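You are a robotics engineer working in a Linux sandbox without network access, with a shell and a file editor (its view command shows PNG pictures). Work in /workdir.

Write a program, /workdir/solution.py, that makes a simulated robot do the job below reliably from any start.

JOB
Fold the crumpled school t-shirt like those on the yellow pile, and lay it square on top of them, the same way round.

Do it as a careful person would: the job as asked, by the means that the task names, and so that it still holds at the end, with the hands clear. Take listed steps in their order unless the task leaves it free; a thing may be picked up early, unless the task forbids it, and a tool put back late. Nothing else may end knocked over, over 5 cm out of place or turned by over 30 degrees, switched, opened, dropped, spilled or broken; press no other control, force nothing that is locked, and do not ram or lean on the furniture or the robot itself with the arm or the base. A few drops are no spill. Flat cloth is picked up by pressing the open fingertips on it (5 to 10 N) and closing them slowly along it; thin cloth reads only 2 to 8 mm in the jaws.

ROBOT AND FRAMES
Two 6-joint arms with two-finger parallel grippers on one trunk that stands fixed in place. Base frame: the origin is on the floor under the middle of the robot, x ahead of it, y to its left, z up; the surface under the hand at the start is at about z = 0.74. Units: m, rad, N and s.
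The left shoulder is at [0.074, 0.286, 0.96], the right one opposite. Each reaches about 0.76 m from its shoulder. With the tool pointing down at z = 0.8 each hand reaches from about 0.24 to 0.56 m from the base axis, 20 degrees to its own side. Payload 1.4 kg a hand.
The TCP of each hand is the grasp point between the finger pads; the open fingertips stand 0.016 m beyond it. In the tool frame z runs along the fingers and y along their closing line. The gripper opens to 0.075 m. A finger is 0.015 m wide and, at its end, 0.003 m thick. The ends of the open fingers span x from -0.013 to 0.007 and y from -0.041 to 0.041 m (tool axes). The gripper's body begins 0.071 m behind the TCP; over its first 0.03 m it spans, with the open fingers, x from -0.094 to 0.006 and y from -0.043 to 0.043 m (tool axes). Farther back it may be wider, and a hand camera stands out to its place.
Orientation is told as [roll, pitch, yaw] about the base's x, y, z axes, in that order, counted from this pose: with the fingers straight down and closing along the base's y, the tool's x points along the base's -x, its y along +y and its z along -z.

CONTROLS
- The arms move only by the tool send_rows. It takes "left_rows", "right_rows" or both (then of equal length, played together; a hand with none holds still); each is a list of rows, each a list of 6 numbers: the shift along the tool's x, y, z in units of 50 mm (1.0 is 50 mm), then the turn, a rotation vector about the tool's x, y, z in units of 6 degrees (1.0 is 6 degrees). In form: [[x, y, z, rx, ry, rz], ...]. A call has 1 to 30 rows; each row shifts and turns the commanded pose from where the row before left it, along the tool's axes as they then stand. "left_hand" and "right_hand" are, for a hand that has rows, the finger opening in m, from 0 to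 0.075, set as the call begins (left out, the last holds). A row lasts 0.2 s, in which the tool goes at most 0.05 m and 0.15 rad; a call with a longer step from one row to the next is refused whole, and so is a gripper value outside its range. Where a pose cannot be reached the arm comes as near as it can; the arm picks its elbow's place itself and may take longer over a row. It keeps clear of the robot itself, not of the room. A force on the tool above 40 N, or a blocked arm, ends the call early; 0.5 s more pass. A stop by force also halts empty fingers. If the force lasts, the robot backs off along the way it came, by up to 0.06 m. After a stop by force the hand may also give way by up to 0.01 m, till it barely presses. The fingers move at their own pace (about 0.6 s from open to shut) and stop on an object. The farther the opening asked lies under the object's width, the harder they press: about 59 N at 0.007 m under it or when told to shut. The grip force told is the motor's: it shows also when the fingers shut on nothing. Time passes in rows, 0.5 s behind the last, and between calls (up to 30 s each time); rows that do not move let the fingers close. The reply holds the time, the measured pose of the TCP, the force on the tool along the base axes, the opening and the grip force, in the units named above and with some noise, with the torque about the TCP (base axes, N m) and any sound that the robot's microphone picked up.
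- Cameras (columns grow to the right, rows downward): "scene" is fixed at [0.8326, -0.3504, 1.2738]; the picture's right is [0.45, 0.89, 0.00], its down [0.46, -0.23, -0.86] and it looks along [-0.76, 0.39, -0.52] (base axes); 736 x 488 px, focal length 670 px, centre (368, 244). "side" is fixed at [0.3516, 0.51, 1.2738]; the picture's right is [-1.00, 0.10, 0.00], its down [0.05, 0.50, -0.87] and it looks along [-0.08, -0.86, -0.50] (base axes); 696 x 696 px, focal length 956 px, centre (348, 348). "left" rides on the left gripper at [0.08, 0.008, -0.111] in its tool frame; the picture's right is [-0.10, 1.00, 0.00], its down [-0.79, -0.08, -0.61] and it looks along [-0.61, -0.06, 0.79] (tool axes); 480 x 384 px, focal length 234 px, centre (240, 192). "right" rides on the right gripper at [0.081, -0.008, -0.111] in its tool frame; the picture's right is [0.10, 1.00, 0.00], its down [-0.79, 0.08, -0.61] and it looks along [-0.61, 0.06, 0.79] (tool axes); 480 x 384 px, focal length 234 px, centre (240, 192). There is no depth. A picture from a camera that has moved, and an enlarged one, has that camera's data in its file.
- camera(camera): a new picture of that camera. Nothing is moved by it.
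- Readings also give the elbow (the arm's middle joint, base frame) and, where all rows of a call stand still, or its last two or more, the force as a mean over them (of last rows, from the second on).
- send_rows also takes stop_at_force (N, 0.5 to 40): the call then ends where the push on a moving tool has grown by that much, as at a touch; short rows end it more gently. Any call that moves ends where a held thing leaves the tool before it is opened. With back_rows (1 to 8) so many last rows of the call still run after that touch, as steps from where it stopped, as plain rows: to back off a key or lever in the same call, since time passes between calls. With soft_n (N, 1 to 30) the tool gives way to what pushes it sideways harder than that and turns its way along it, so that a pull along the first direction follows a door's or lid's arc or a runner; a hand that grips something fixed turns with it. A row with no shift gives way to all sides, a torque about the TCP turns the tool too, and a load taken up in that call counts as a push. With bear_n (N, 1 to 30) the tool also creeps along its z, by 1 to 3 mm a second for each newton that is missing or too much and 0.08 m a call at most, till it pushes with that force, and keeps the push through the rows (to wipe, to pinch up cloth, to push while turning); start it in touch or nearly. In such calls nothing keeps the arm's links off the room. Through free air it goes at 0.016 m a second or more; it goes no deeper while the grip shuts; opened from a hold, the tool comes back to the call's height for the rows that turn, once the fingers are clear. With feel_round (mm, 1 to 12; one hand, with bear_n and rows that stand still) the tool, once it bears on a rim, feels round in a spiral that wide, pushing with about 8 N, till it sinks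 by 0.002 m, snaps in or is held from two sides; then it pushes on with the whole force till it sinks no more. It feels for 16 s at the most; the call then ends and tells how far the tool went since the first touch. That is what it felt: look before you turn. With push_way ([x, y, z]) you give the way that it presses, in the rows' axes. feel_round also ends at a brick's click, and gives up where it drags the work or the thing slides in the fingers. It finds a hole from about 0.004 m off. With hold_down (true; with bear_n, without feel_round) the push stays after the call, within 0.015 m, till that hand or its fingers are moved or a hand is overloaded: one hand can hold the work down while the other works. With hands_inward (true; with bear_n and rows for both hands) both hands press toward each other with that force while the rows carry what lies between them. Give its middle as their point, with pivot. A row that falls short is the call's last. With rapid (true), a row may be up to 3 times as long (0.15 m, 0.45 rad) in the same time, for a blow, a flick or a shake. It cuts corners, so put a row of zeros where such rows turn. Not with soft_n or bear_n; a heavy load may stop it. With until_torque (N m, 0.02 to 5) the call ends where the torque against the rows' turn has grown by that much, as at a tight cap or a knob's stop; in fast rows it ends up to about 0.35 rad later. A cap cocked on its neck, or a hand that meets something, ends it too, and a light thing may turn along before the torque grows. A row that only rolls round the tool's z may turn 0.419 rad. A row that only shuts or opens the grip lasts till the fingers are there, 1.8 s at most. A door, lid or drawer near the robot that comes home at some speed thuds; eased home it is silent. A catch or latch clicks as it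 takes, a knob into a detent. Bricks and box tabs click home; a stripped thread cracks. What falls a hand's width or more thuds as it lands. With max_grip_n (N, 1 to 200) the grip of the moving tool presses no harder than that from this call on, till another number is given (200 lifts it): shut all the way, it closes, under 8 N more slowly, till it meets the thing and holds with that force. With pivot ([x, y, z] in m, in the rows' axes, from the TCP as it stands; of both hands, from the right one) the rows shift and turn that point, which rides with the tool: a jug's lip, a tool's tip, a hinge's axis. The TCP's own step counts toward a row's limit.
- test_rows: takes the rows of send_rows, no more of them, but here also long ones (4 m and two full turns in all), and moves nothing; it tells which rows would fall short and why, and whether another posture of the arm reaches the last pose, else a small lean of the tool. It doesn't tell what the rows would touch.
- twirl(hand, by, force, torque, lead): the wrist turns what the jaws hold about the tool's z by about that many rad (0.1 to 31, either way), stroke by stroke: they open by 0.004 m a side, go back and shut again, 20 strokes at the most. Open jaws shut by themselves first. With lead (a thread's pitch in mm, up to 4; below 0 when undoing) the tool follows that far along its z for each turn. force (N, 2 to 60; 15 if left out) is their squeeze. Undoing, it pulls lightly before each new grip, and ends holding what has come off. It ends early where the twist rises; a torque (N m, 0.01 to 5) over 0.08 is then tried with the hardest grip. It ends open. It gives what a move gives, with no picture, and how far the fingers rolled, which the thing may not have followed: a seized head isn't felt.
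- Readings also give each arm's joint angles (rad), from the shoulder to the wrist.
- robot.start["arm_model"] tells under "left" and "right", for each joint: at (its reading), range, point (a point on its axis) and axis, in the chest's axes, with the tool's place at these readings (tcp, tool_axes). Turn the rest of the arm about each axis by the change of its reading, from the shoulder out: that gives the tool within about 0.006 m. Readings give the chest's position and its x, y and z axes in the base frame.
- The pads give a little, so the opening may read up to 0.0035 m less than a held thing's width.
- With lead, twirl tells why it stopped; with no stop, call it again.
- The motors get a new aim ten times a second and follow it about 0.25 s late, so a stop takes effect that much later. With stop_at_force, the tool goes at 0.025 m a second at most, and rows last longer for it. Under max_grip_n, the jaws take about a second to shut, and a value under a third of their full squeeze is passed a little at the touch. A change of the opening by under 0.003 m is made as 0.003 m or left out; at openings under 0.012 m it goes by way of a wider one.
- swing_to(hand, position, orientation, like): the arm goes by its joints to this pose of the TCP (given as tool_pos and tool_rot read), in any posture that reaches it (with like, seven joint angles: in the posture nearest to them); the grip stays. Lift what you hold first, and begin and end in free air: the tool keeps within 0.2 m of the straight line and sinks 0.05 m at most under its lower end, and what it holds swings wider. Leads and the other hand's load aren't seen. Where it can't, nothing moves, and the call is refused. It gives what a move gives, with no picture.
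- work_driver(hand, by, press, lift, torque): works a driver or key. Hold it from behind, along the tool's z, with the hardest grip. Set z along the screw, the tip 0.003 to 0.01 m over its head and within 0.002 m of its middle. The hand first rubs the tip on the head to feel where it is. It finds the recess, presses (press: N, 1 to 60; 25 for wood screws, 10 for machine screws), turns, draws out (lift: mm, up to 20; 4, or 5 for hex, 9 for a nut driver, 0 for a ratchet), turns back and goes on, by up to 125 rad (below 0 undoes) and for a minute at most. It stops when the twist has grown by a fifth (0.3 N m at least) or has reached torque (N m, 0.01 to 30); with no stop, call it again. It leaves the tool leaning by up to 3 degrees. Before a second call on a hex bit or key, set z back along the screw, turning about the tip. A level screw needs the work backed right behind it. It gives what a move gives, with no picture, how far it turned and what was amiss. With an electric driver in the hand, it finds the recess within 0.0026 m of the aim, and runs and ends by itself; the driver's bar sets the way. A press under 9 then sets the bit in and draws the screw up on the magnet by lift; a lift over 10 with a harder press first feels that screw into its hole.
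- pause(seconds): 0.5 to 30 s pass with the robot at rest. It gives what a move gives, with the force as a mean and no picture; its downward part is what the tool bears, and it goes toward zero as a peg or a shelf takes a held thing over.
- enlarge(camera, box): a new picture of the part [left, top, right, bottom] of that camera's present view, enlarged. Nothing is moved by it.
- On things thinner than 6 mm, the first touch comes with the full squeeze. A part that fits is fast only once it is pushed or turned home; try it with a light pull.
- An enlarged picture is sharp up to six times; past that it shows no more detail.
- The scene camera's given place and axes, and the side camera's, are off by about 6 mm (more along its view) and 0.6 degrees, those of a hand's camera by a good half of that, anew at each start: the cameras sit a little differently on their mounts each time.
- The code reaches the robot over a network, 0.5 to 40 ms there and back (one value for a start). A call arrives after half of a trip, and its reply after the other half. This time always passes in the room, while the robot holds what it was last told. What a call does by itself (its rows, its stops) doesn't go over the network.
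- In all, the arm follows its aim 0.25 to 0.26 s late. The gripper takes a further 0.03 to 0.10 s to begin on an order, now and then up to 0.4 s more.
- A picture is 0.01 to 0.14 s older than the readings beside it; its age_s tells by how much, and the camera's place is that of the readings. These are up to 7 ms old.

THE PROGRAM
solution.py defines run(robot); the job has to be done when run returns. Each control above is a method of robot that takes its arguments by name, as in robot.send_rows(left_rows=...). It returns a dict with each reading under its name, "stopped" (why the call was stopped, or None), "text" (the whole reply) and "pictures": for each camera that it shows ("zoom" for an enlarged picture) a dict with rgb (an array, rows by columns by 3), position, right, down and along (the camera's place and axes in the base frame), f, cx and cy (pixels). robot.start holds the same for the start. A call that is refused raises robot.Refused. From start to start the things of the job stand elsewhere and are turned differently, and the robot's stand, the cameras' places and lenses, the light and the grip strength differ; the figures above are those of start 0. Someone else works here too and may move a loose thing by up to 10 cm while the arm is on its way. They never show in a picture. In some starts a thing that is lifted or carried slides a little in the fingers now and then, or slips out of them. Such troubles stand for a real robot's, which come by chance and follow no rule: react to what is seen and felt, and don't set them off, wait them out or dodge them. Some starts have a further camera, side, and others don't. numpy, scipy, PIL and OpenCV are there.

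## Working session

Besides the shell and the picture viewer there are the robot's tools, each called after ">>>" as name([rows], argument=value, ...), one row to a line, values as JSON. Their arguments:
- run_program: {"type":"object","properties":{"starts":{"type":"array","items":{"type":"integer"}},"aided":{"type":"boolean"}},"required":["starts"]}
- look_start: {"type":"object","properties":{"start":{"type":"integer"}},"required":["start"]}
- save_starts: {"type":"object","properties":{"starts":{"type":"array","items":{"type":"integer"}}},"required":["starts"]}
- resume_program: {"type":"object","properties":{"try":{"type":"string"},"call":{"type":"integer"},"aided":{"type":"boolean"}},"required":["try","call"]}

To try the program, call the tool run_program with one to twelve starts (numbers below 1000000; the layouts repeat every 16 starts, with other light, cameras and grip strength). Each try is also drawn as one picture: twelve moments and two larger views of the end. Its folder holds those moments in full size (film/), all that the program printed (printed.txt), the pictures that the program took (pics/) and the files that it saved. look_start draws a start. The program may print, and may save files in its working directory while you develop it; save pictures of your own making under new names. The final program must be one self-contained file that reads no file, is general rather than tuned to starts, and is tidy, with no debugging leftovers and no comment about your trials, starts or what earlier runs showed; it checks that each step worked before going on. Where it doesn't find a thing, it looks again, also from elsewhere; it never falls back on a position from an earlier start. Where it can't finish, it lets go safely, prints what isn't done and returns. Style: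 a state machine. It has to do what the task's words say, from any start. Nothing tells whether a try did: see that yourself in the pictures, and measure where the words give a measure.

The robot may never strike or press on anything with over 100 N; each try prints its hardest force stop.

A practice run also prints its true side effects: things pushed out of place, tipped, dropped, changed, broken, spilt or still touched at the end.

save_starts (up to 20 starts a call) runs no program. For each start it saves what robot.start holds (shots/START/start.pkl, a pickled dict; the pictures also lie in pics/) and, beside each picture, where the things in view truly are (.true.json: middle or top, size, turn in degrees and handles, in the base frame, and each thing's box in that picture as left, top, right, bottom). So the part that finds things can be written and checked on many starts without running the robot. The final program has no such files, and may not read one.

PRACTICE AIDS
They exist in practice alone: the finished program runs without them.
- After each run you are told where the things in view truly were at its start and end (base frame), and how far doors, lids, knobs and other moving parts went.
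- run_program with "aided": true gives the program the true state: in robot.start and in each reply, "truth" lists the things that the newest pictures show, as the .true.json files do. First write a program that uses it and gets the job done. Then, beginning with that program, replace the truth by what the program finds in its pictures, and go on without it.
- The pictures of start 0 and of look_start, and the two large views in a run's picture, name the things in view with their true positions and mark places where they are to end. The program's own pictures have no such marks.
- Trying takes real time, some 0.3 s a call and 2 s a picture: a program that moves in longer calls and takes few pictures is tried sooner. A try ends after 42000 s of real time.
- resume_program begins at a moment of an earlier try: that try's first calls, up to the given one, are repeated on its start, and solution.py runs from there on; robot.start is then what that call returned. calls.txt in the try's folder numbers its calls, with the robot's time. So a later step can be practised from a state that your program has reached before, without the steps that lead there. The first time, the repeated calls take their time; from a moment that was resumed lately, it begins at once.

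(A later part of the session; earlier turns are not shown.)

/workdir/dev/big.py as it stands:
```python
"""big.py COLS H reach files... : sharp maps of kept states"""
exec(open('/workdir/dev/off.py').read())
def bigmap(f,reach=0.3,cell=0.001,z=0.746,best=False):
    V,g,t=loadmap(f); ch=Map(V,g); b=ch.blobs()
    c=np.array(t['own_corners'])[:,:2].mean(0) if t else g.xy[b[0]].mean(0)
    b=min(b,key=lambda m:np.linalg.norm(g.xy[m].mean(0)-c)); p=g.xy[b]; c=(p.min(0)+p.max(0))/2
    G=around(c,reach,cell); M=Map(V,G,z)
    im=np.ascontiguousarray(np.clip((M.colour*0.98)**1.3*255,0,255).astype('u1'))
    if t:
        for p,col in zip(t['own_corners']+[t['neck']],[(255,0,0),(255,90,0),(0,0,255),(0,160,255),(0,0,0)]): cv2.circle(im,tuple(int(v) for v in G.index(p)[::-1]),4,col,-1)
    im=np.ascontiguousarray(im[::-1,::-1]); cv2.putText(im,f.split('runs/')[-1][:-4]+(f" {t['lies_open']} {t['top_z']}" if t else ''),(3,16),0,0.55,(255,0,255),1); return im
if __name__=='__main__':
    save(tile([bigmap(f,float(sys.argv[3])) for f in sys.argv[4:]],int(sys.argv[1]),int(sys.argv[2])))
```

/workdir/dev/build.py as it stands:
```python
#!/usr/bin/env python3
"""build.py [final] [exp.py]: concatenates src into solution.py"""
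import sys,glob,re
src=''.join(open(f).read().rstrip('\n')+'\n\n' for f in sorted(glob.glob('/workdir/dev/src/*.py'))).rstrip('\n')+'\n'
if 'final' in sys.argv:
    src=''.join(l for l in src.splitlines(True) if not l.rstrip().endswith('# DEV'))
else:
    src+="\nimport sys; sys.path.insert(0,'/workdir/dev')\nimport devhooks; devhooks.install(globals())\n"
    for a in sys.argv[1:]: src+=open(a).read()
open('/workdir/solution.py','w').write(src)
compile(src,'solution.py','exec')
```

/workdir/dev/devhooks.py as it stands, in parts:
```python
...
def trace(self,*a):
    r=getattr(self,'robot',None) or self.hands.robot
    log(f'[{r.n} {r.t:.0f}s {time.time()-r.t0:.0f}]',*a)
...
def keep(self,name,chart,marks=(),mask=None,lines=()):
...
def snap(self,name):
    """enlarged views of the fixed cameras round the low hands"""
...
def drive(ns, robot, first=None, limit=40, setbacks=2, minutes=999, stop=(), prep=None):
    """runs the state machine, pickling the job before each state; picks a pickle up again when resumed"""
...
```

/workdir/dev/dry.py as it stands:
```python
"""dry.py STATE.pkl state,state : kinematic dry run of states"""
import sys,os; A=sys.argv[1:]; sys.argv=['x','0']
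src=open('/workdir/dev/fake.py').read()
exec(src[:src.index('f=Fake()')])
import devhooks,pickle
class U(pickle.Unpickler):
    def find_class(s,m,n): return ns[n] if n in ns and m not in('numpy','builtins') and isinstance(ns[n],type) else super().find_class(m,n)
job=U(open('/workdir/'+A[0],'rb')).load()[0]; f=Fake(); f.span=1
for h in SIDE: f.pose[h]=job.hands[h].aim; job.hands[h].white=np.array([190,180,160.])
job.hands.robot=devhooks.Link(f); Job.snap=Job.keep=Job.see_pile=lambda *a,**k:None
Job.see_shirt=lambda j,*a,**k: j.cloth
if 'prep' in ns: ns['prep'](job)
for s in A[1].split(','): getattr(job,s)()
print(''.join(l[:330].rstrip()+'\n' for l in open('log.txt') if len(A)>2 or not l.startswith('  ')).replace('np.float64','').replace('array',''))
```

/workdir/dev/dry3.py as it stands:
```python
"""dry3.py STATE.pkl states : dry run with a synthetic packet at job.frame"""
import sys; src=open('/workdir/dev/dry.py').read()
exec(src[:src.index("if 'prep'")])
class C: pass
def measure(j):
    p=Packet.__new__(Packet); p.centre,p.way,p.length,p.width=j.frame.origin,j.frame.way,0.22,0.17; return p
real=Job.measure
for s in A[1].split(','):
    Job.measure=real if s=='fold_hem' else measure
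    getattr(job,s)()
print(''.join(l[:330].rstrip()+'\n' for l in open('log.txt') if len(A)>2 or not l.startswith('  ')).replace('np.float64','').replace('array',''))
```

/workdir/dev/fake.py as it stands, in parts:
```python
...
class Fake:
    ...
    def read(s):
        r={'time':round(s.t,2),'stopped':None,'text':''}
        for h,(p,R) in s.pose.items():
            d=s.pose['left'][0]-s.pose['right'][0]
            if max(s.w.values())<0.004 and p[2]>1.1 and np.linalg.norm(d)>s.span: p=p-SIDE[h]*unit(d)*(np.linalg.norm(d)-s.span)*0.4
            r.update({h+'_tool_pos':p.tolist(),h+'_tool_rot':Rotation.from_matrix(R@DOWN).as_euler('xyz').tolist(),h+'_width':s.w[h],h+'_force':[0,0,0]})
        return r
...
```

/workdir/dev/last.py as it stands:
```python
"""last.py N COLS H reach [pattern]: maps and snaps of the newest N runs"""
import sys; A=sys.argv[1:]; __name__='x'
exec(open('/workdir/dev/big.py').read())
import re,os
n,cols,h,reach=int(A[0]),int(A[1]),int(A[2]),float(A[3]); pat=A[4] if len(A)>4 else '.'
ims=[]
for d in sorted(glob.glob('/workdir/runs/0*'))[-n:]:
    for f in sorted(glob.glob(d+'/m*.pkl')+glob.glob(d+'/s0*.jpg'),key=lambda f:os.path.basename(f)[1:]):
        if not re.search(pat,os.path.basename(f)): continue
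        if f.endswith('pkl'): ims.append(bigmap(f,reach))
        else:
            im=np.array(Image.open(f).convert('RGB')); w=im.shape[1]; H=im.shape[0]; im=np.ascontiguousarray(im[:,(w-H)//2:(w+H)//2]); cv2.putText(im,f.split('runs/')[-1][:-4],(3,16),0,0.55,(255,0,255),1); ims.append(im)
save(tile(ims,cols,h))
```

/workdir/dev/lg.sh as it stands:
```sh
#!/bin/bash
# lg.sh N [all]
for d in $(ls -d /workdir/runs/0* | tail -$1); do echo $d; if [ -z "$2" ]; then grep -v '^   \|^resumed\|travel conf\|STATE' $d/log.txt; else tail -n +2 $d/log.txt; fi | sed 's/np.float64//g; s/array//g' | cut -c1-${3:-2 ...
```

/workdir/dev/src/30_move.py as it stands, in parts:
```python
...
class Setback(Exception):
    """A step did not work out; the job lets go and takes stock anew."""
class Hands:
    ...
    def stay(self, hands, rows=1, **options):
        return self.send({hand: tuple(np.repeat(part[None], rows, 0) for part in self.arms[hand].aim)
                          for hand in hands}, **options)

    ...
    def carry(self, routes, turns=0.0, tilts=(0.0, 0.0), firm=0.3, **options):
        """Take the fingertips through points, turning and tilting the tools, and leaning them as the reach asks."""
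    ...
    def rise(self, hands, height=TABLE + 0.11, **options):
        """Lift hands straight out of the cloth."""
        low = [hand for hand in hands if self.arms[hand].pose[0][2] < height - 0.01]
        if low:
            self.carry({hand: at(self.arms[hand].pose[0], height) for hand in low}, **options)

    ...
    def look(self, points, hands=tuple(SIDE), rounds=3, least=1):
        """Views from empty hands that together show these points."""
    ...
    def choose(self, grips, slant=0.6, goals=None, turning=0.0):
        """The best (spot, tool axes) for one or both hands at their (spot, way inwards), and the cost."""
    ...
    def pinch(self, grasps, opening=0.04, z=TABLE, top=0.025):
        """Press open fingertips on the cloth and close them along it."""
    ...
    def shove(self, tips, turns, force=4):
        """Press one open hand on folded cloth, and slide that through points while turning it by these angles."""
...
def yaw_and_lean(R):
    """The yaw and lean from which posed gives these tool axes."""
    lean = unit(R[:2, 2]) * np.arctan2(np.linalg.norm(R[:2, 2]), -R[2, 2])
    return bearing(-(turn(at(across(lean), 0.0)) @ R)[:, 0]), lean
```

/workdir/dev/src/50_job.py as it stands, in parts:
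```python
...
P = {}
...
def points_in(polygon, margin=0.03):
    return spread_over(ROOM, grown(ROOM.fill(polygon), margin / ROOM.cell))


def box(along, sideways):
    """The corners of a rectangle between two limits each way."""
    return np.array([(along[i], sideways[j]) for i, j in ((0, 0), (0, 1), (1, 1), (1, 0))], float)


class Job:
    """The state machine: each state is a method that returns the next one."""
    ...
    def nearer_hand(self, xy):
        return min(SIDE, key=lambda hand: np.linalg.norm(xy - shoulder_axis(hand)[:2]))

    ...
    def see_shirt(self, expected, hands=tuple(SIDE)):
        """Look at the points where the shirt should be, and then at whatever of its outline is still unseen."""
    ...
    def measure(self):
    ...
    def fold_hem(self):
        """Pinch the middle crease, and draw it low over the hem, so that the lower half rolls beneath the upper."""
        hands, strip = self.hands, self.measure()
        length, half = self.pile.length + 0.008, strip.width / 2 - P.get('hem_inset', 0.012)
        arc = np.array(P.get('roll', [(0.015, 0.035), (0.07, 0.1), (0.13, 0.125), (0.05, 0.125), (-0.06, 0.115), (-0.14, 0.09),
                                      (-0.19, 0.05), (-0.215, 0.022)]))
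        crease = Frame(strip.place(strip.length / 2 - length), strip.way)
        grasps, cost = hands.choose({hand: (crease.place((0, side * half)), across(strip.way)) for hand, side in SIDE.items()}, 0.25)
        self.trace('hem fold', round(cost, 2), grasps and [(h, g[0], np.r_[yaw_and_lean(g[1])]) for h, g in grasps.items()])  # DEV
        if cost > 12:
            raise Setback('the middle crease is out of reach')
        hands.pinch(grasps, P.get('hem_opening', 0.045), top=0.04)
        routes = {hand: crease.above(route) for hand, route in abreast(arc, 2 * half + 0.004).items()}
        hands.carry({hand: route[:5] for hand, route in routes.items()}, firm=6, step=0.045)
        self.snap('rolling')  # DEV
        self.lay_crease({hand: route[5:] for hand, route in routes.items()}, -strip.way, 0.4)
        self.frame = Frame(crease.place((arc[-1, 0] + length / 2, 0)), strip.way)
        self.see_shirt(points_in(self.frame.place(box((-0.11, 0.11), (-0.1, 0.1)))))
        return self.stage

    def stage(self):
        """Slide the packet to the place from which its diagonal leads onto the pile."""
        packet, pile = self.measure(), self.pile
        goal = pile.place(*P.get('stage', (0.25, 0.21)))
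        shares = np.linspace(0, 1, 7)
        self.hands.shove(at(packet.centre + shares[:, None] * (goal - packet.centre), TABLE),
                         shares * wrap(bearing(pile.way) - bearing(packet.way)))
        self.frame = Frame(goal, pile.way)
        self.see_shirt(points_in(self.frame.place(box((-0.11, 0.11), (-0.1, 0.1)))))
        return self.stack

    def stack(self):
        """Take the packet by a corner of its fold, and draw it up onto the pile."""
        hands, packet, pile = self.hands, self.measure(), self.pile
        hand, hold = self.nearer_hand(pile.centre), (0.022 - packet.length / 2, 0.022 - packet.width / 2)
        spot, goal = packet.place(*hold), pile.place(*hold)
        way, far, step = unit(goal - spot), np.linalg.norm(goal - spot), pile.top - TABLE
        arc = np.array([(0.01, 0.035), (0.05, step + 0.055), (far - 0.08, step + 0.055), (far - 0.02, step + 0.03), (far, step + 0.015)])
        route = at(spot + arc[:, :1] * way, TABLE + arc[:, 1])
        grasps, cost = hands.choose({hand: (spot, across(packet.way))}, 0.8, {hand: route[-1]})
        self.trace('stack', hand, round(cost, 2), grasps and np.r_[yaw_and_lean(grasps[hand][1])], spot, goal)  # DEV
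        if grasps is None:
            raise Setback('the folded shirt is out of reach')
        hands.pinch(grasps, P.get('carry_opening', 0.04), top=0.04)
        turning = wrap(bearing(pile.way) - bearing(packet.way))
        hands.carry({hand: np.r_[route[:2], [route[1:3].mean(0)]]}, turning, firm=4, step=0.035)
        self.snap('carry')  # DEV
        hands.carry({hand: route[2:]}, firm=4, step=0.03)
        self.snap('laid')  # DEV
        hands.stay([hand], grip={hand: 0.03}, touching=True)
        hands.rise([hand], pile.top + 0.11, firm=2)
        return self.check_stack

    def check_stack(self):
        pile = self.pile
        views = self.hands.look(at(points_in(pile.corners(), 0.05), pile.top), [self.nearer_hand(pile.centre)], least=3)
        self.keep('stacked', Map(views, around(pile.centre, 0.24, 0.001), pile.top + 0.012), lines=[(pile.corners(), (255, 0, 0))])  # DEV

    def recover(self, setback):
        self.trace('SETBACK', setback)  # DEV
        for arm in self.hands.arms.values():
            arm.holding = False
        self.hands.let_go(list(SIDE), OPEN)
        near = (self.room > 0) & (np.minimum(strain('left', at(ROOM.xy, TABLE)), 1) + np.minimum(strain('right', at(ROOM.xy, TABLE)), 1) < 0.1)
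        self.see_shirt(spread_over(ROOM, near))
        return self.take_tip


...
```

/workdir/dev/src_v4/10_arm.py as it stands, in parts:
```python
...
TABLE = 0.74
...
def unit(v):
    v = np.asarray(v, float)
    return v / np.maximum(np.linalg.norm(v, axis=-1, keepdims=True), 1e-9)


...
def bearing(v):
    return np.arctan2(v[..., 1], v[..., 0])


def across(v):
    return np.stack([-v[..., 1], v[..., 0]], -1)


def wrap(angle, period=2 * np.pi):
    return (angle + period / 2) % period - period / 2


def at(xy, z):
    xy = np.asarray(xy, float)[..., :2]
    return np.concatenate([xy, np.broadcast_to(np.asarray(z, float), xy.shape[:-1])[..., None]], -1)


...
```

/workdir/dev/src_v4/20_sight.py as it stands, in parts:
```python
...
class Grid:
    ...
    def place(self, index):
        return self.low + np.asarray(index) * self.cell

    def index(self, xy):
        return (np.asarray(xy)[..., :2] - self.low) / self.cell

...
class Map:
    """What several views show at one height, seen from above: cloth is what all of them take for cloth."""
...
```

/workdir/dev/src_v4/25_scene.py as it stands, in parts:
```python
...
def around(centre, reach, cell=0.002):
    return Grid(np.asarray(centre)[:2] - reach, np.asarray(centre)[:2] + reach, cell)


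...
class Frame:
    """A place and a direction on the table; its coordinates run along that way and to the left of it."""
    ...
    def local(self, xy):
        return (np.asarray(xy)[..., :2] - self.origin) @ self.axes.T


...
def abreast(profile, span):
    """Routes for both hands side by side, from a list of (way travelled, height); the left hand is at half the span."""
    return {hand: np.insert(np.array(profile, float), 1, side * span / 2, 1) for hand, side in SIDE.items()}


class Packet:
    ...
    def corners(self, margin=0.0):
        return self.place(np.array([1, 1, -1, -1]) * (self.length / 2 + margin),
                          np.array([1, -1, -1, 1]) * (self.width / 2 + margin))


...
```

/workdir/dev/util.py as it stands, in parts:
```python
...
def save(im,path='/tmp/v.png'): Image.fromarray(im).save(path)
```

```bash
cd /workdir; python - <<'E'
p='dev/src/50_job.py'; s=open(p).read()
s=s.replace("for hand, route in abreast(arc, 2 * half + 0.004).items()}","for hand, route in abreast(arc, 2 * half + 0.004).items()}\n        routes = {hand: route + at(np.outer(P.get('skew', np.zeros(8)), across(strip.way)), 0.0) for hand, route in routes.items()}  # DEV")
open(p,'w').write(s)
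E
for v in 0.03 0.05 0.07; do cat > dev/exp3.py <<E
P['up']=True; P['skew']=-$v*np.array([0,0.2,0.5,0.6,0.75,0.9,1,1])
P['roll']=[(0.015, 0.035), (0.07, 0.1), (0.145, 0.125), (0.06, 0.125), (-0.05, 0.115), (-0.13, 0.09), (-0.175, 0.05), (-0.2, 0.022)]
def run(robot):
    devhooks.drive(globals(),robot,'fold_hem',limit=4,setbacks=0)
E
python dev/build.py dev/exp3.py; echo $v; python dev/dry3.py runs/022_start2/state_0126_fold_hem.pkl fold_hem | grep -v packet; done
```

```text
0.03
ARMS 10.1 -0.024
ARMS 13.8 -0.013
ARMS 14.5 -0.009
[0 0s 0] hem fold 1.27 [('left', ([0.337, 0.117]), ([-0.454,  0.549, -0.268])), ('right', ([0.462, 0.056]), ([ 2.688,  0.078, -0.038]))]
[0 0s 0] travel plan 4 2.3
[6 14s 1]   tilt [([-0.716,  0.088,  0.18 ]), ([ 2.426, -0.315, -0.149])]

0.05
[0 0s 0] hem fold 1.27 [('left', ([0.337, 0.117]), ([-0.454,  0.549, -0.268])), ('right', ([0.462, 0.056]), ([ 2.688,  0.078, -0.038]))]
[0 0s 0] travel plan 4 2.3
[6 14s 1]   tilt [([-0.716,  0.181, -0.299]), ([ 2.426, -0.321, -0.137])]

0.07
[0 0s 0] hem fold 1.27 [('left', ([0.337, 0.117]), ([-0.454,  0.549, -0.268])), ('right', ([0.462, 0.056]), ([ 2.688,  0.078, -0.038]))]
[0 0s 0] travel plan 4 2.3
[6 14s 1]   tilt [([-0.716,  0.281, -0.442]), ([ 2.164, -0.326, -0.125])]
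```

```bash
cd /workdir; sed -i 's/-0.07\*np/-0.055*np/' dev/exp3.py; python dev/build.py dev/exp3.py; python dev/dry3.py runs/022_start2/state_0126_fold_hem.pkl fold_hem,stage,stack | grep -v packet
```

```text
[0 0s 0] hem fold 1.27 [('left', ([0.337, 0.117]), ([-0.454,  0.549, -0.268])), ('right', ([0.462, 0.056]), ([ 2.688,  0.078, -0.038]))]
[0 0s 0] travel plan 4 2.3
[6 14s 1]   tilt [([-0.716,  0.182, -0.298]), ([ 2.426, -0.322, -0.134])]
[8 16s 1] shove right 0.03 [0.262 0.    0.   ] [-0.855  0.     0.   ] [0.359 0.005 0.74 ] [ 0.549 -0.207  0.74 ]
[8 16s 1] travel plan 4 2.7
[13 25s 1] stack right 0.13 [-1.571  0.     0.   ] [ 0.461 -0.27 ] [ 0.211 -0.48 ]
```

>>> resume_program(try="022_start2", call=126, aided=true)

```text
start 2: the program ran to its end; ended at 243 s after 41 calls; force stops 0; side effects: none; picture: runs/023_start2/film.png
truly, at the start (base frame, m): yellow school t-shirt middle [0.399, -0.026, 0.77], its own corners (two of the hem, then the upper outer ends) [[0.363, -0.026, 0.741], [0.353, 0.032, 0.742], [0.347, -0.009, 0.763], [0.432, -0.014, 0.741]], the middle of its top edge [0.411, 0.046, 0.743], 21% lying open; folded school t-shirt middle [0.305, -0.415, 0.771], turned -89.0 degrees; folded school t-shirt middle [0.315, -0.411, 0.75], turned -91.0 degrees
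truly, at the end (base frame, m): yellow school t-shirt middle [0.283, -0.388, 0.791], its own corners (two of the hem, then the upper outer ends) [[0.376, -0.392, 0.792], [0.361, -0.306, 0.767], [0.33, -0.403, 0.791], [0.306, -0.331, 0.799]], the middle of its top edge [0.395, -0.4, 0.789], 28% lying open; folded school t-shirt middle [0.305, -0.415, 0.771], turned -89.0 degrees; folded school t-shirt middle [0.315, -0.411, 0.75], turned -91.0 degrees
```

```bash
cd /workdir; dev/lg.sh 1 all 230; rm -f /tmp/v.png; python dev/last.py 1 4 420 0.22
```

```text
/workdir/runs/023_start2
[126 189s 0] STATE fold_hem
[126 189s 0] packet [0.402 0.093] [0.438 0.899] 0.42319260637515327 0.1633450757384551 0.9992704911635911
[126 189s 0] packet truth [[0.331, -0.108, 0.742], [0.305, -0.082, 0.741], [0.49, 0.176, 0.741], [0.428, 0.219, 0.751]] [0.51, 0.276, 0.742] 0.48 0.768
[126 189s 0] hem fold 1.27 [('left', ([0.337, 0.117]), ([-0.454,  0.549, -0.268])), ('right', ([0.462, 0.056]), ([ 2.688,  0.078, -0.038]))]
[126 189s 0] travel plan 4 2.3
   127 192.3s dt3.4 real6 l n13 tip[0.338 0.115 0.809] lag[ 1. -3. -1.] F[-0.8, 0.8, 0.5] w0.0451 | r n13 tip[0.466 0.057 0.812] lag[5. 1. 2.] F[-2.6, -3.2, 1.2] w0.0451 ['rapid', 'left_hand', 'right_hand'] 
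   128 193.5s dt1.2 real10 l n3 tip[0.341 0.114 0.746] lag[ 5. -3.  1.] F[-2.5, 1.2, 4.4] w0.0451 | r n3 tip[0.46  0.055 0.747] lag[-2. -1.  2.] F[-5.7, -5.9, 3.9] w0.0451 [] 
   129 194.4s dt0.9 real16 l n2 tip[0.343 0.113 0.746] lag[ 6. -4.  1.] F[-2.1, 2.0, 5.4] w0.0451 | r n2 tip[0.46  0.054 0.746] lag[-2. -1.  1.] F[2.0, 1.5, 7.7] w0.0451 ['bear_n'] 
   130 196.4s dt2.0 real53 l n1 tip[0.345 0.112 0.746] lag[ 8. -6.  6.] F[-0.1, 1.1, 4.9] w0.0031 | r n1 tip[0.465 0.057 0.746] lag[3. 1. 6.] F[-3.0, -3.3, 5.3] w0.0058 ['max_grip_n', 'left_hand', 'right_hand'] 
   131 201.1s dt4.7 real123 l n19 tip[0.353 0.056 0.86 ] lag[3. 1. 5.] F[-1.2, 2.2, -0.4] w0.0031 | r n19 tip[ 0.474 -0.004  0.855] lag[-4.  4.  0.] F[1.0, 1.6, -3.7] w0.0049 [] 
   134 205.0s dt3.9 real134 l n15 tip[ 0.302 -0.09   0.764] lag[ 5. -4.  2.] F[-0.7, 2.1, 1.2] w0.0031 | r n15 tip[ 0.429 -0.148  0.761] lag[ 3.  0. -1.] F[0.7, 0.7, 0.6] w0.0041 [] 
[134 205s 351]   tilt [([-0.717,  0.279, -0.447]), ([ 2.437, -0.324, -0.128])]
   137 206.0s dt1.0 real34 l n1 tip[ 0.301 -0.091  0.764] lag[ 2. -3.  1.] F[-0.6, 1.2, 0.8] w0.025 | r n1 tip[ 0.427 -0.15   0.761] lag[ 0. -2. -1.] F[2.4, 0.7, -0.9] w0.0252 ['left_hand', 'right_hand'] 
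   138 208.2s dt2.2 real44 l n7 tip[ 0.286 -0.109  0.85 ] lag[ 1. -1. -2.] F[1.7, -4.0, -0.8] w0.025 | r n7 tip[ 0.414 -0.173  0.85 ] lag[ 0. -2. -2.] F[4.1, 2.0, 0.2] w0.0252 [] 
   139 211.2s dt3.0 real7 l n10 tip[0.257 0.121 1.145] lag[-0. -1.  1.] F[0.5, -0.4, -0.8] w0.0748 | r n10 tip[ 0.361 -0.058  1.163] lag[-4.  1.  1.] F[1.7, 1.5, 1.1] w0.0748 ['rapid', 'left_hand', 'right_hand'] 
[141 211s 447] STATE stage
[141 211s 447] packet [ 0.41  -0.037] [0.431 0.903] 0.22311298193794865 0.18504922466975213 0.9984768935121303
[141 211s 447] packet truth [[0.415, -0.075, 0.741], [0.375, -0.04, 0.741], [0.45, -0.033, 0.747], [0.387, 0.008, 0.762]] [0.471, 0.057, 0.742] 0.29 0.779
[141 211s 447] shove right 0.02 [0.262 0.    0.   ] [-0.864  0.     0.   ] [ 0.41  -0.037  0.74 ] [ 0.549 -0.207  0.74 ]
   142 215.0s dt3.8 real8 l n13 tip[0.297 0.357 0.981] lag[2. 1. 0.] F[-0.9, -0.3, 2.3] w0.0748 | r n13 tip[ 0.41  -0.037  0.812] lag[-0. -0.  2.] F[4.1, 2.3, 0.4] w0.0748 ['rapid', 'right_hand'] 
   143 216.1s dt1.1 real18 r n3 tip[ 0.41  -0.035  0.752] lag[-0.  1.  7.] F[-0.3, -0.7, 9.6] w0.0748 [] 
   144 217.1s dt1.0 real34 r n2 tip[ 0.41  -0.036  0.753] lag[0. 1. 8.] F[-1.7, -1.4, 7.1] w0.0748 ['bear_n'] 
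   145 219.7s dt2.6 real98 r n10 tip[ 0.539 -0.2    0.753] lag[-10.   6.   4.] F[-1.4, 0.5, 4.5] w0.0748 ['bear_n'] 
   146 221.0s dt1.3 real24 r n3 tip[ 0.541 -0.207  0.849] lag[-8. -0. -1.] F[7.4, 1.5, -0.3] w0.0748 [] 
   147 223.8s dt2.8 real6 l n8 tip[ 0.429 -0.04   1.141] lag[-3.  1.  5.] F[-0.8, 0.4, -1.2] w0.0748 | r n8 tip[ 0.546 -0.219  1.183] lag[5. 2. 0.] F[5.5, 0.4, 3.2] w0.0748 ['rapid', 'left_hand', 'right_hand'] 
[149 224s 637] STATE stack
[149 224s 637] packet [ 0.532 -0.193] [0.985 0.174] 0.22267425825426151 0.1838120055124891 1.001021202247984
[149 224s 637] packet truth [[0.504, -0.217, 0.741], [0.505, -0.16, 0.741], [0.56, -0.222, 0.746], [0.555, -0.142, 0.754]] [0.647, -0.188, 0.742] 0.28 0.778
[149 224s 637] stack right 0.1 [-1.396  0.     0.   ] [ 0.456 -0.277] [ 0.209 -0.487]
   150 226.2s dt2.4 real10 l n7 tip[0.293 0.358 0.974] lag[-1.  2. -7.] F[3.1, 0.2, 0.9] w0.0748 | r n7 tip[ 0.461 -0.276  0.812] lag[5. 2. 2.] F[-0.6, 0.2, 1.6] w0.0398 ['rapid', 'right_hand'] 
   151 227.4s dt1.2 real15 r n3 tip[ 0.459 -0.277  0.747] lag[3. 0. 2.] F[-1.4, -0.7, 7.5] w0.0398 [] 
   152 228.3s dt0.9 real37 r n2 tip[ 0.459 -0.277  0.747] lag[3. 0. 2.] F[-4.0, -0.7, 7.9] w0.0398 ['bear_n'] 
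   153 230.1s dt1.8 real56 r n1 tip[ 0.461 -0.275  0.746] lag[5. 2. 6.] F[-0.5, -0.5, 6.9] w0.0058 ['max_grip_n', 'right_hand'] 
   154 231.9s dt1.8 real62 r n6 tip[ 0.349 -0.373  0.835] lag[ 4. -1. -0.] F[4.4, -1.6, -0.5] w0.0056 [] 
   157 234.3s dt2.4 real65 r n7 tip[ 0.208 -0.483  0.798] lag[-2.  3.  3.] F[0.7, 1.3, 1.6] w0.0056 [] 
   160 235.3s dt1.0 real22 r n1 tip[ 0.207 -0.484  0.797] lag[-1.  2.  1.] F[-0.4, 1.1, -0.8] w0.0296 ['right_hand'] 
   161 236.5s dt1.2 real22 r n3 tip[ 0.207 -0.487  0.892] lag[-2. -2.  2.] F[1.1, 1.1, -2.5] w0.0296 [] 
[161 236s 937] STATE check_stack
   162 240.1s dt3.6 real8 r n14 tip[ 0.35  -0.37   1.134] lag[-1.  3.  2.] F[0.1, -0.3, -1.5] w0.075 ['rapid', 'right_hand'] 
[163 240s 947] travel plan 2 0.5
   164 241.5s dt1.4 real3 r n3 tip[ 0.332 -0.257  1.098] lag[-2.  1. -2.] F[0.5, 1.5, 2.0] w0.075 ['rapid', 'right_hand'] 
   166 243.2s dt1.7 real4 r n5 tip[ 0.365 -0.434  0.987] lag[ 3.  5. -0.] F[-2.0, 0.5, -0.9] w0.075 ['rapid', 'right_hand'] 
[167 243s 956] stacked truth [[0.376, -0.392, 0.792], [0.361, -0.306, 0.767], [0.33, -0.403, 0.791], [0.306, -0.331, 0.799]] [0.395, -0.4, 0.789] 0.28 0.814
[167 243s 956] END
```

View /tmp/v.png

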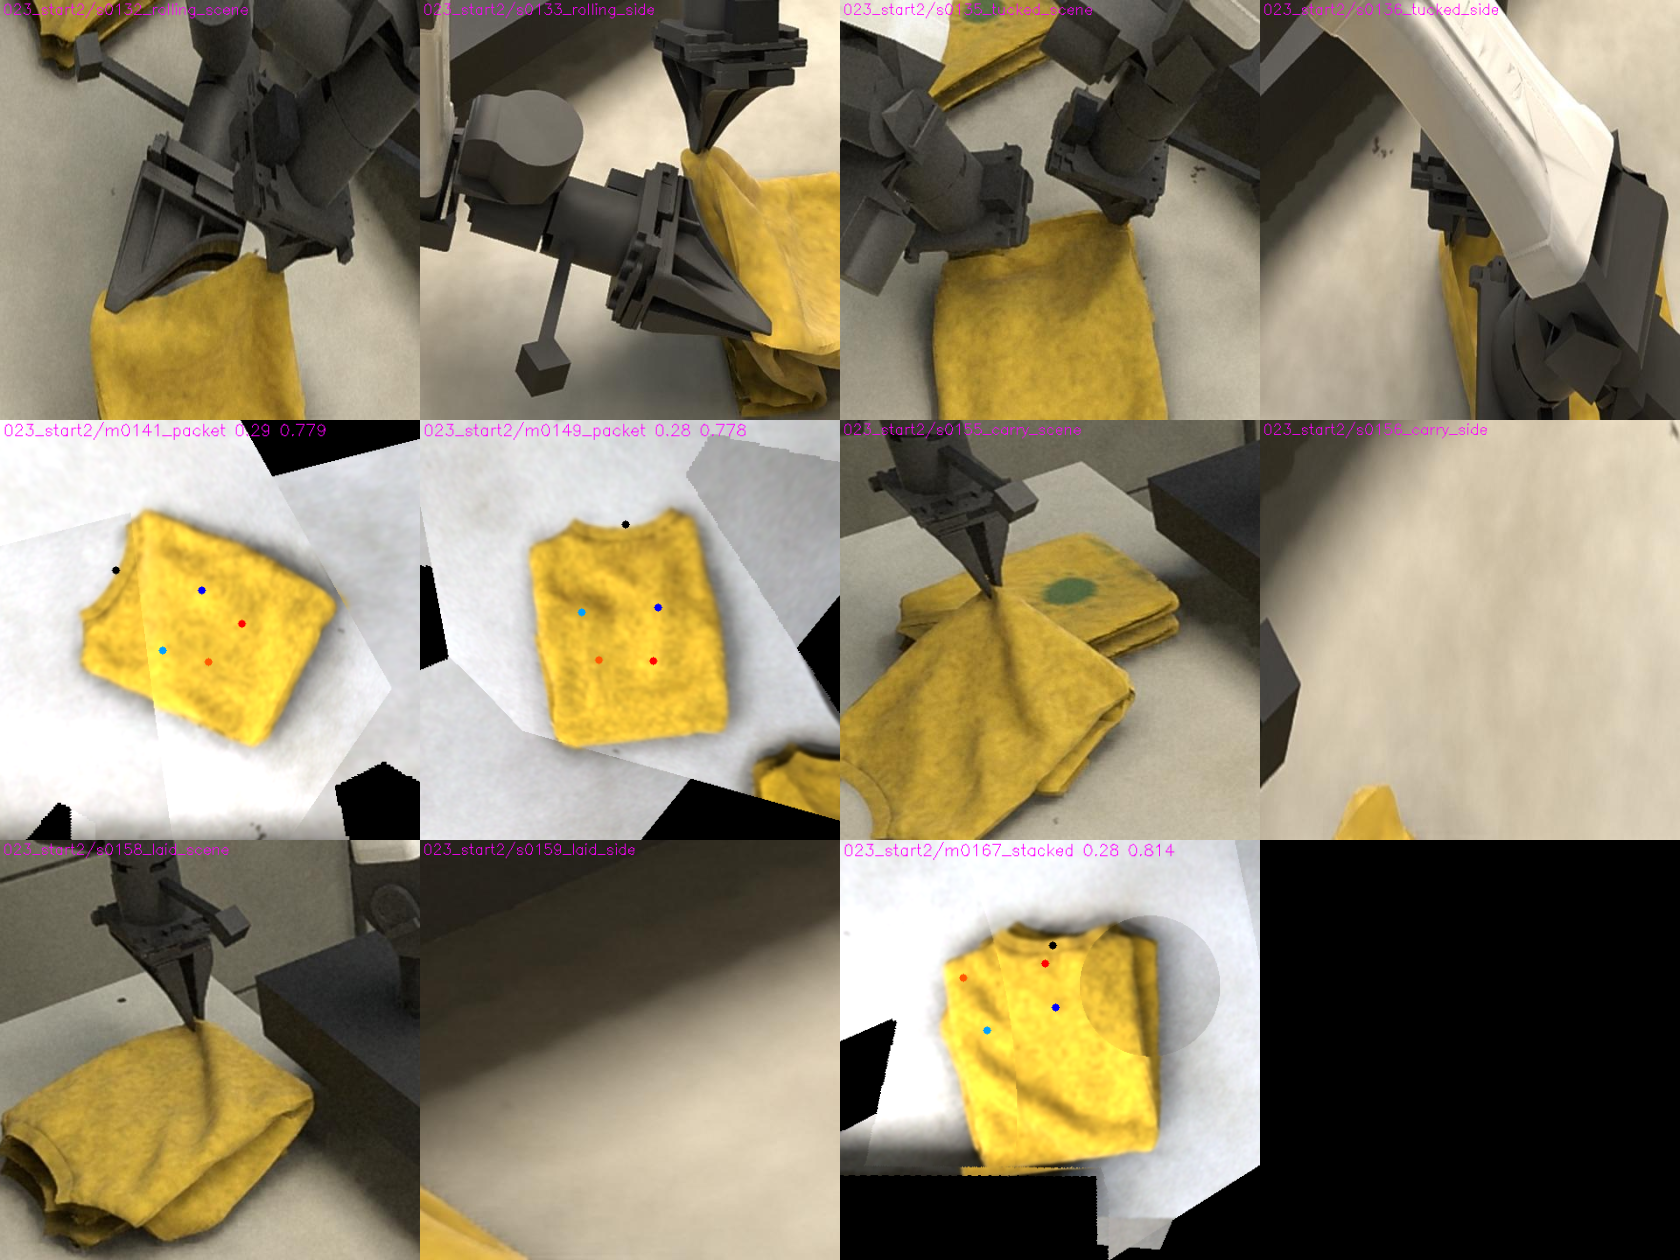

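```bash
cd /workdir
python - <<'E'
p='dev/src/50_job.py'; s=open(p).read()
old=s[s.index('    def stage(self):'):s.index('    def recover(')]
new='''    def stage(self):
        """Slide the packet round the pile until it lies in line with it, beyond its collar."""
        packet, pile = self.measure(), self.pile
        base = Frame(pile.centre, pile.way)
        along, sideways = base.local(packet.centre)
        askew, beyond = wrap(bearing(pile.way) - bearing(packet.way)), (pile.length + packet.length) / 2 + 0.03
        if abs(sideways) < 0.02 and abs(askew) < 0.12 and along > beyond - 0.02:
            return self.stack
        corner = (beyond + 0.01, np.clip(sideways / 2, -0.24, 0.24))
        tips = base.place(np.r_[np.linspace((along, sideways), corner, 5), np.linspace(corner, (beyond, 0), 4)[1:]])
        tips[-1] += 0.015 * unit(tips[-1] - tips[-2])
        self.hands.shove(at(tips, TABLE), np.minimum(np.linspace(0, 1.4, len(tips)), 1) * (askew + np.clip(askew, -0.12, 0.12)))
        self.frame = Frame(base.place((beyond, 0)), pile.way)
        self.see_shirt(points_in(self.frame.place(box((-0.11, 0.11), (-0.1, 0.1)))))
        return self.stage

    def stack(self):
        """Take the packet by the middle of its fold, and draw it up onto the pile."""
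        hands, packet, pile = self.hands, self.measure(), self.pile
        hand, hold = self.nearer_hand(pile.centre), (0.02 - packet.length / 2, 0)
        spot, goal = packet.place(*hold), pile.place(hold[0] + 0.008)
        way, far, step = unit(goal - spot), np.linalg.norm(goal - spot), pile.top - TABLE
        arc = np.array([(-0.012, 0.04), (-0.01, step + 0.055), (0.06, step + 0.055), (0.13, step + 0.035), (far - 0.04, step + 0.025),
                        (far, step + 0.015)])
        route = at(spot + arc[:, :1] * way, TABLE + arc[:, 1])
        grasps, cost = hands.choose({hand: (spot, across(packet.way))}, 0.5, {hand: route[-1]})
        self.trace('stack', hand, round(cost, 2), grasps and np.r_[yaw_and_lean(grasps[hand][1])], spot, goal)  # DEV
        if grasps is None:
            raise Setback('the folded shirt is out of reach')
        hands.pinch(grasps, P.get('carry_opening', 0.04), top=0.04)
        turning = wrap(bearing(pile.way) - bearing(packet.way))
        hands.carry({hand: route[:3]}, turning, firm=4, step=0.035)
        self.snap('carry')  # DEV
        hands.carry({hand: route[3:]}, firm=4, step=0.03)
        self.snap('laid')  # DEV
        hands.stay([hand], grip={hand: 0.03}, touching=True)
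        hands.rise([hand], pile.top + 0.11, firm=2)
        return self.check_stack

    def check_stack(self):
        pile = self.pile
        views = self.hands.look(at(points_in(pile.corners(), 0.05), pile.top), [self.nearer_hand(pile.centre)], least=3)
        self.keep('stacked', Map(views, around(pile.centre, 0.24, 0.001), pile.top + 0.012), lines=[(pile.corners(), (255, 0, 0))])  # DEV

'''
s=s.replace(old,new); open(p,'w').write(s)
E
cat > dev/exp3.py <<'E'
P['up']=True
def test_shove(job):
    pile=job.pile; t=np.linspace(0,1,3)
    job.hands.shove(at(pile.centre+t[:,None]*np.array([0.015,0.02]),pile.top), t*0.25, force=2.5)
    job.check_stack()
Job.test_shove=test_shove
cs=Job.check_stack
def check_stack(job):
    cs(job)
    if not getattr(job,'did',0): job.did=1; return job.test_shove
Job.check_stack=check_stack
def run(robot):
    devhooks.drive(globals(),robot,'stage',limit=7,setbacks=0)
E
python dev/build.py dev/exp3.py; sed -i "s/Job.measure=real if s=='fold_hem' else measure/Job.measure=real if s=='fold_hem' or s==A[1].split(',')[0] else measure/" dev/dry3.py; python dev/dry3.py runs/023_start2/state_0141_stage.pkl stage,stack,test_shove
```

```text
[0 0s 0] packet [ 0.41  -0.037] [0.431 0.903] 0.22311298193794865 0.18504922466975213 0.9984768935121303
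[0 0s 0] shove right 0.03 [1.047 0.    0.   ] [-0.199  0.257 -0.052] [ 0.41  -0.037  0.74 ] [ 0.545 -0.432  0.74 ]
[5 10s 0] stack right 0.1 [-1.571  0.     0.   ] [ 0.456 -0.417] [ 0.217 -0.417]
[13 20s 1] shove right 0.0 [-0.524  0.     0.   ] [-0.274  0.     0.   ] [ 0.299 -0.417  0.78 ] [ 0.314 -0.397  0.78 ]
[18 25s 1] travel plan 1 1.7
```

>>> resume_program(try="023_start2", call=141, aided=true)

```text
start 2: the program ran to its end; ended at 259 s after 37 calls; force stops 0; side effects: none; picture: runs/024_start2/film.png
truly, at the start (base frame, m): yellow school t-shirt middle [0.399, -0.026, 0.77], its own corners (two of the hem, then the upper outer ends) [[0.363, -0.026, 0.741], [0.353, 0.032, 0.742], [0.347, -0.009, 0.763], [0.432, -0.014, 0.741]], the middle of its top edge [0.411, 0.046, 0.743], 21% lying open; folded school t-shirt middle [0.305, -0.415, 0.771], turned -89.0 degrees; folded school t-shirt middle [0.315, -0.411, 0.75], turned -91.0 degrees
truly, at the end (base frame, m): yellow school t-shirt middle [0.306, -0.404, 0.795], its own corners (two of the hem, then the upper outer ends) [[0.392, -0.436, 0.785], [0.392, -0.36, 0.787], [0.345, -0.43, 0.8], [0.338, -0.358, 0.8]], the middle of its top edge [0.406, -0.412, 0.772], 25% lying open; folded school t-shirt middle [0.285, -0.416, 0.771], turned -88.0 degrees; folded school t-shirt middle [0.31, -0.411, 0.75], turned -92.0 degrees
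```

```bash
cd /workdir; dev/lg.sh 1 x 200 | grep -v rapid; rm -f /tmp/v.png runs/024_start2/s*_side.jpg; python dev/last.py 1 3 520 0.2
```

```text
/workdir/runs/024_start2
[141 211s 0] STATE stage
[141 211s 0] packet [ 0.41  -0.037] [0.431 0.903] 0.22311298193794865 0.18504922466975213 0.9984768935121303
[141 211s 0] packet truth [[0.415, -0.075, 0.741], [0.375, -0.04, 0.741], [0.45, -0.033, 0.747], [0.387, 0.008, 0.762]] [0.471, 0.057, 0.742] 0.29 0.779
[141 211s 1] shove right 0.03 [1.047 0.    0.   ] [-0.199  0.257 -0.052] [ 0.41  -0.037  0.74 ] [ 0.545 -0.432  0.74 ]
   143 216.2s dt1.2 real19 r n3 tip[ 0.408 -0.036  0.753] lag[-2.  1.  8.] F[0.6, -0.1, 9.0] w0.075 [] 
   144 217.1s dt0.9 real28 r n2 tip[ 0.408 -0.036  0.754] lag[-2.  1.  9.] F[3.3, 2.6, 8.3] w0.075 ['bear_n'] 
   145 220.9s dt3.8 real101 r n16 tip[ 0.546 -0.425  0.755] lag[1. 6. 5.] F[1.0, 2.0, 5.7] w0.0746 ['bear_n'] 
   146 222.1s dt1.2 real23 r n3 tip[ 0.536 -0.432  0.848] lag[-9. -0. -2.] F[1.0, -0.2, -2.3] w0.0748 [] 
[149 225s 199] STATE stage
[149 225s 199] packet [ 0.545 -0.428] [-0.995  0.096] 0.21710903298234013 0.177824500100102 0.9960809163889369
[149 225s 199] packet truth [[0.512, -0.436, 0.741], [0.532, -0.386, 0.741], [0.566, -0.456, 0.744], [0.583, -0.384, 0.761]] [0.657, -0.446, 0.742] 0.28 0.778
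[149 225s 199] STATE stack
[149 225s 199] packet [ 0.545 -0.428] [-0.995  0.096] 0.21710903298234013 0.177824500100102 0.9960809163889369
[149 225s 199] packet truth [[0.512, -0.436, 0.741], [0.532, -0.386, 0.741], [0.566, -0.456, 0.744], [0.583, -0.384, 0.761]] [0.657, -0.446, 0.742] 0.28 0.778
[149 225s 199] stack right 0.12 [-1.667  0.     0.   ] [ 0.457 -0.419] [ 0.218 -0.417]
   151 230.1s dt1.2 real12 r n3 tip[ 0.461 -0.421  0.746] lag[ 3. -2.  1.] F[0.3, 0.4, 3.0] w0.0398 [] 
   152 231.1s dt1.0 real26 r n2 tip[ 0.461 -0.421  0.744] lag[ 3. -2. -1.] F[-2.3, 0.9, 6.6] w0.0398 ['bear_n'] 
   153 232.8s dt1.7 real61 r n1 tip[ 0.466 -0.419  0.744] lag[ 8. -0.  6.] F[2.2, -2.3, 7.0] w0.0046 ['max_grip_n', 'right_hand'] 
   154 234.4s dt1.6 real44 r n5 tip[ 0.404 -0.422  0.834] lag[ 6. -3. -1.] F[3.4, -1.6, -0.9] w0.0044 [] 
   157 236.8s dt2.4 real64 r n8 tip[ 0.22  -0.417  0.798] lag[ 1. -0.  3.] F[-0.1, 1.9, 0.0] w0.0044 [] 
   160 237.9s dt1.1 real23 r n1 tip[ 0.217 -0.416  0.799] lag[-2.  1.  3.] F[0.4, 0.0, 1.0] w0.0304 ['right_hand'] 
   161 239.1s dt1.2 real20 r n3 tip[ 0.216 -0.419  0.892] lag[-3. -3.  2.] F[2.7, -0.5, -0.4] w0.0304 [] 
[161 239s 473] STATE check_stack
[161 239s 473] travel plan 6 2.5
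[163 243s 485] travel plan 2 0.5
[167 246s 495] stacked truth [[0.384, -0.45, 0.787], [0.39, -0.38, 0.788], [0.335, -0.445, 0.798], [0.336, -0.374, 0.802]] [0.403, -0.437, 0.779] 0.26 0.822
[167 246s 495] STATE test_shove
[167 246s 495] shove right 0.0 [-0.524  0.     0.   ] [-0.274  0.     0.   ] [ 0.299 -0.417  0.78 ] [ 0.314 -0.397  0.78 ]
   169 249.9s dt1.1 real18 r n3 tip[ 0.299 -0.416  0.789] lag[0. 1. 4.] F[2.3, -2.4, 15.1] w0.075 [] 
   170 250.9s dt1.0 real36 r n2 tip[ 0.299 -0.416  0.791] lag[0. 1. 6.] F[-1.0, -0.9, 6.8] w0.075 ['bear_n'] 
   171 252.1s dt1.2 real52 r n3 tip[ 0.311 -0.402  0.792] lag[-3. -5.  4.] F[-3.1, -3.6, 6.1] w0.0746 ['bear_n'] 
   172 253.3s dt1.2 real36 r n3 tip[ 0.314 -0.395  0.891] lag[0. 2. 1.] F[3.3, -1.2, 0.0] w0.075 [] 
[178 259s 665] stacked truth [[0.392, -0.436, 0.785], [0.392, -0.36, 0.787], [0.345, -0.43, 0.8], [0.338, -0.358, 0.8]] [0.406, -0.412, 0.772] 0.25 0.82
[178 259s 665] END
```

View /tmp/v.png

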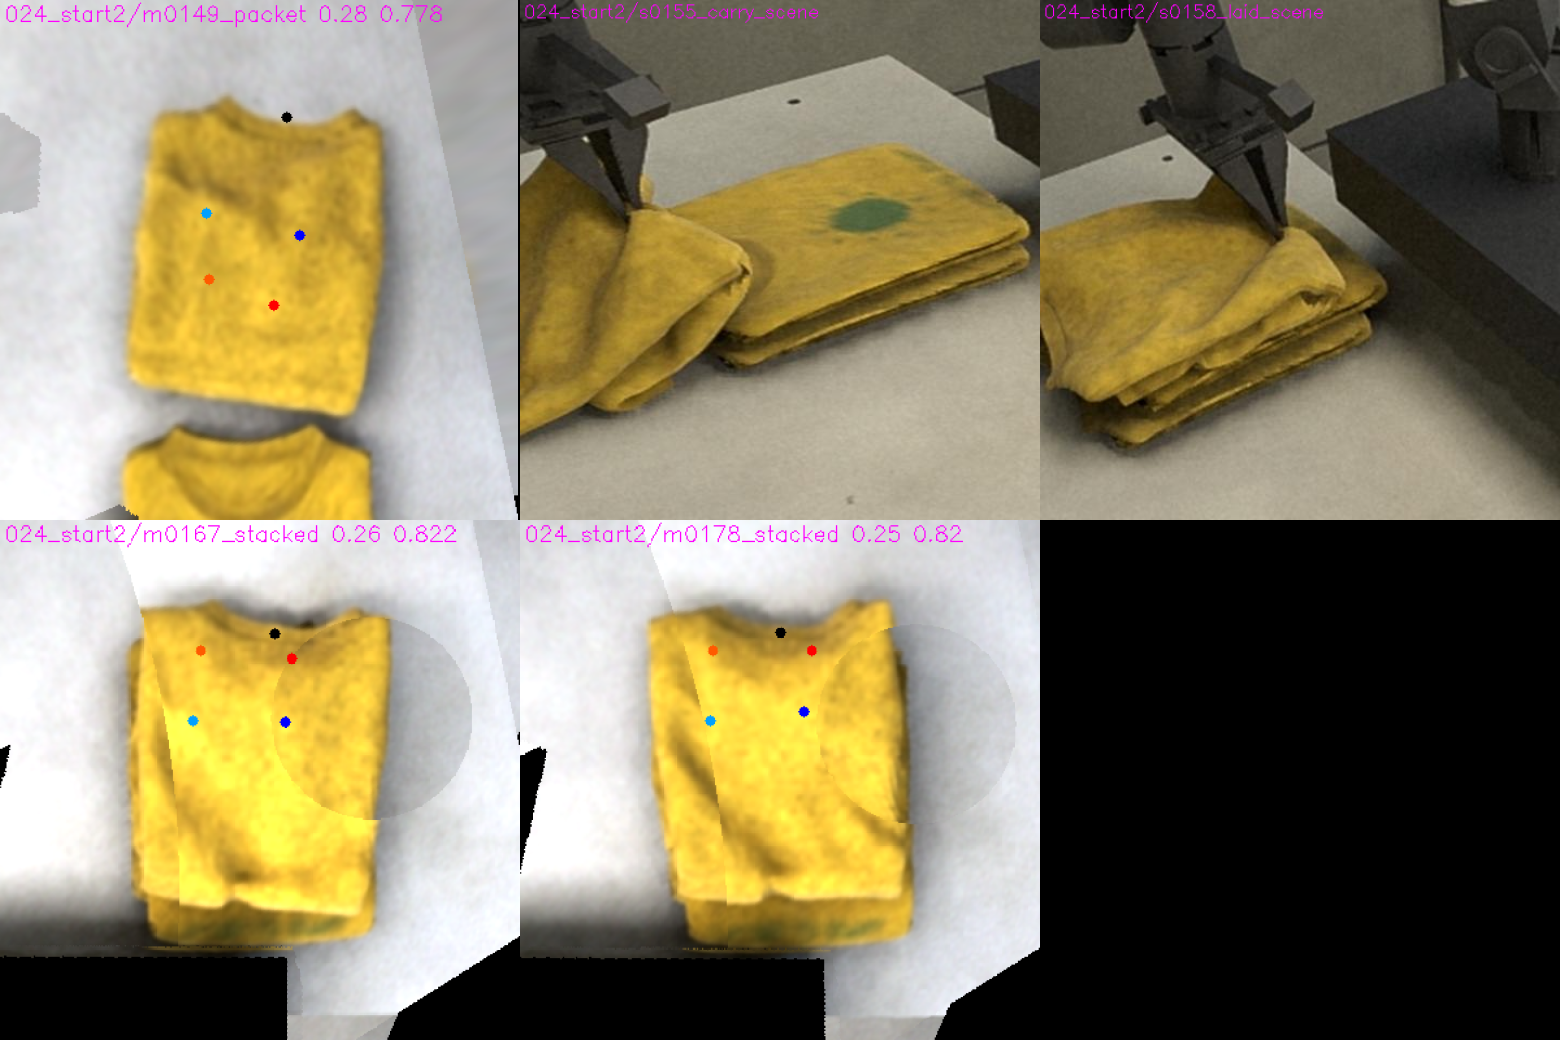

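```bash
cd /workdir
python - <<'E'
from PIL import Image
import glob
r='runs/024_start2/'
f=sorted(glob.glob(r+'film/*png')); print([x.split('/')[-1] for x in f])
p=sorted(glob.glob(r+'pics/*right.png'))[-3:]
out=Image.new('RGB',(1600,1180))
for i,q in enumerate(f[5:8]+f[-1:]): out.paste(Image.open(q).crop((0,50,320,300)).resize((800,625),Image.LANCZOS).resize((400,312)),(400*i,0))
out.paste(Image.open(f[-1]).crop((40,90,260,240)).resize((800,545),Image.LANCZOS),(0,320))
out.paste(Image.open(p[-1]).resize((800,640),Image.LANCZOS),(800,320))
out.crop((0,0,1600,960)).save('/tmp/v.png')
E
```

```text
['00_189s.png', '01_201s.png', '02_201s.png', '03_215s.png', '04_229s.png', '05_229s.png', '06_234s.png', '07_234s.png', '08_237s.png', '09_250s.png', '10_250s.png', '11_259s.png']
```

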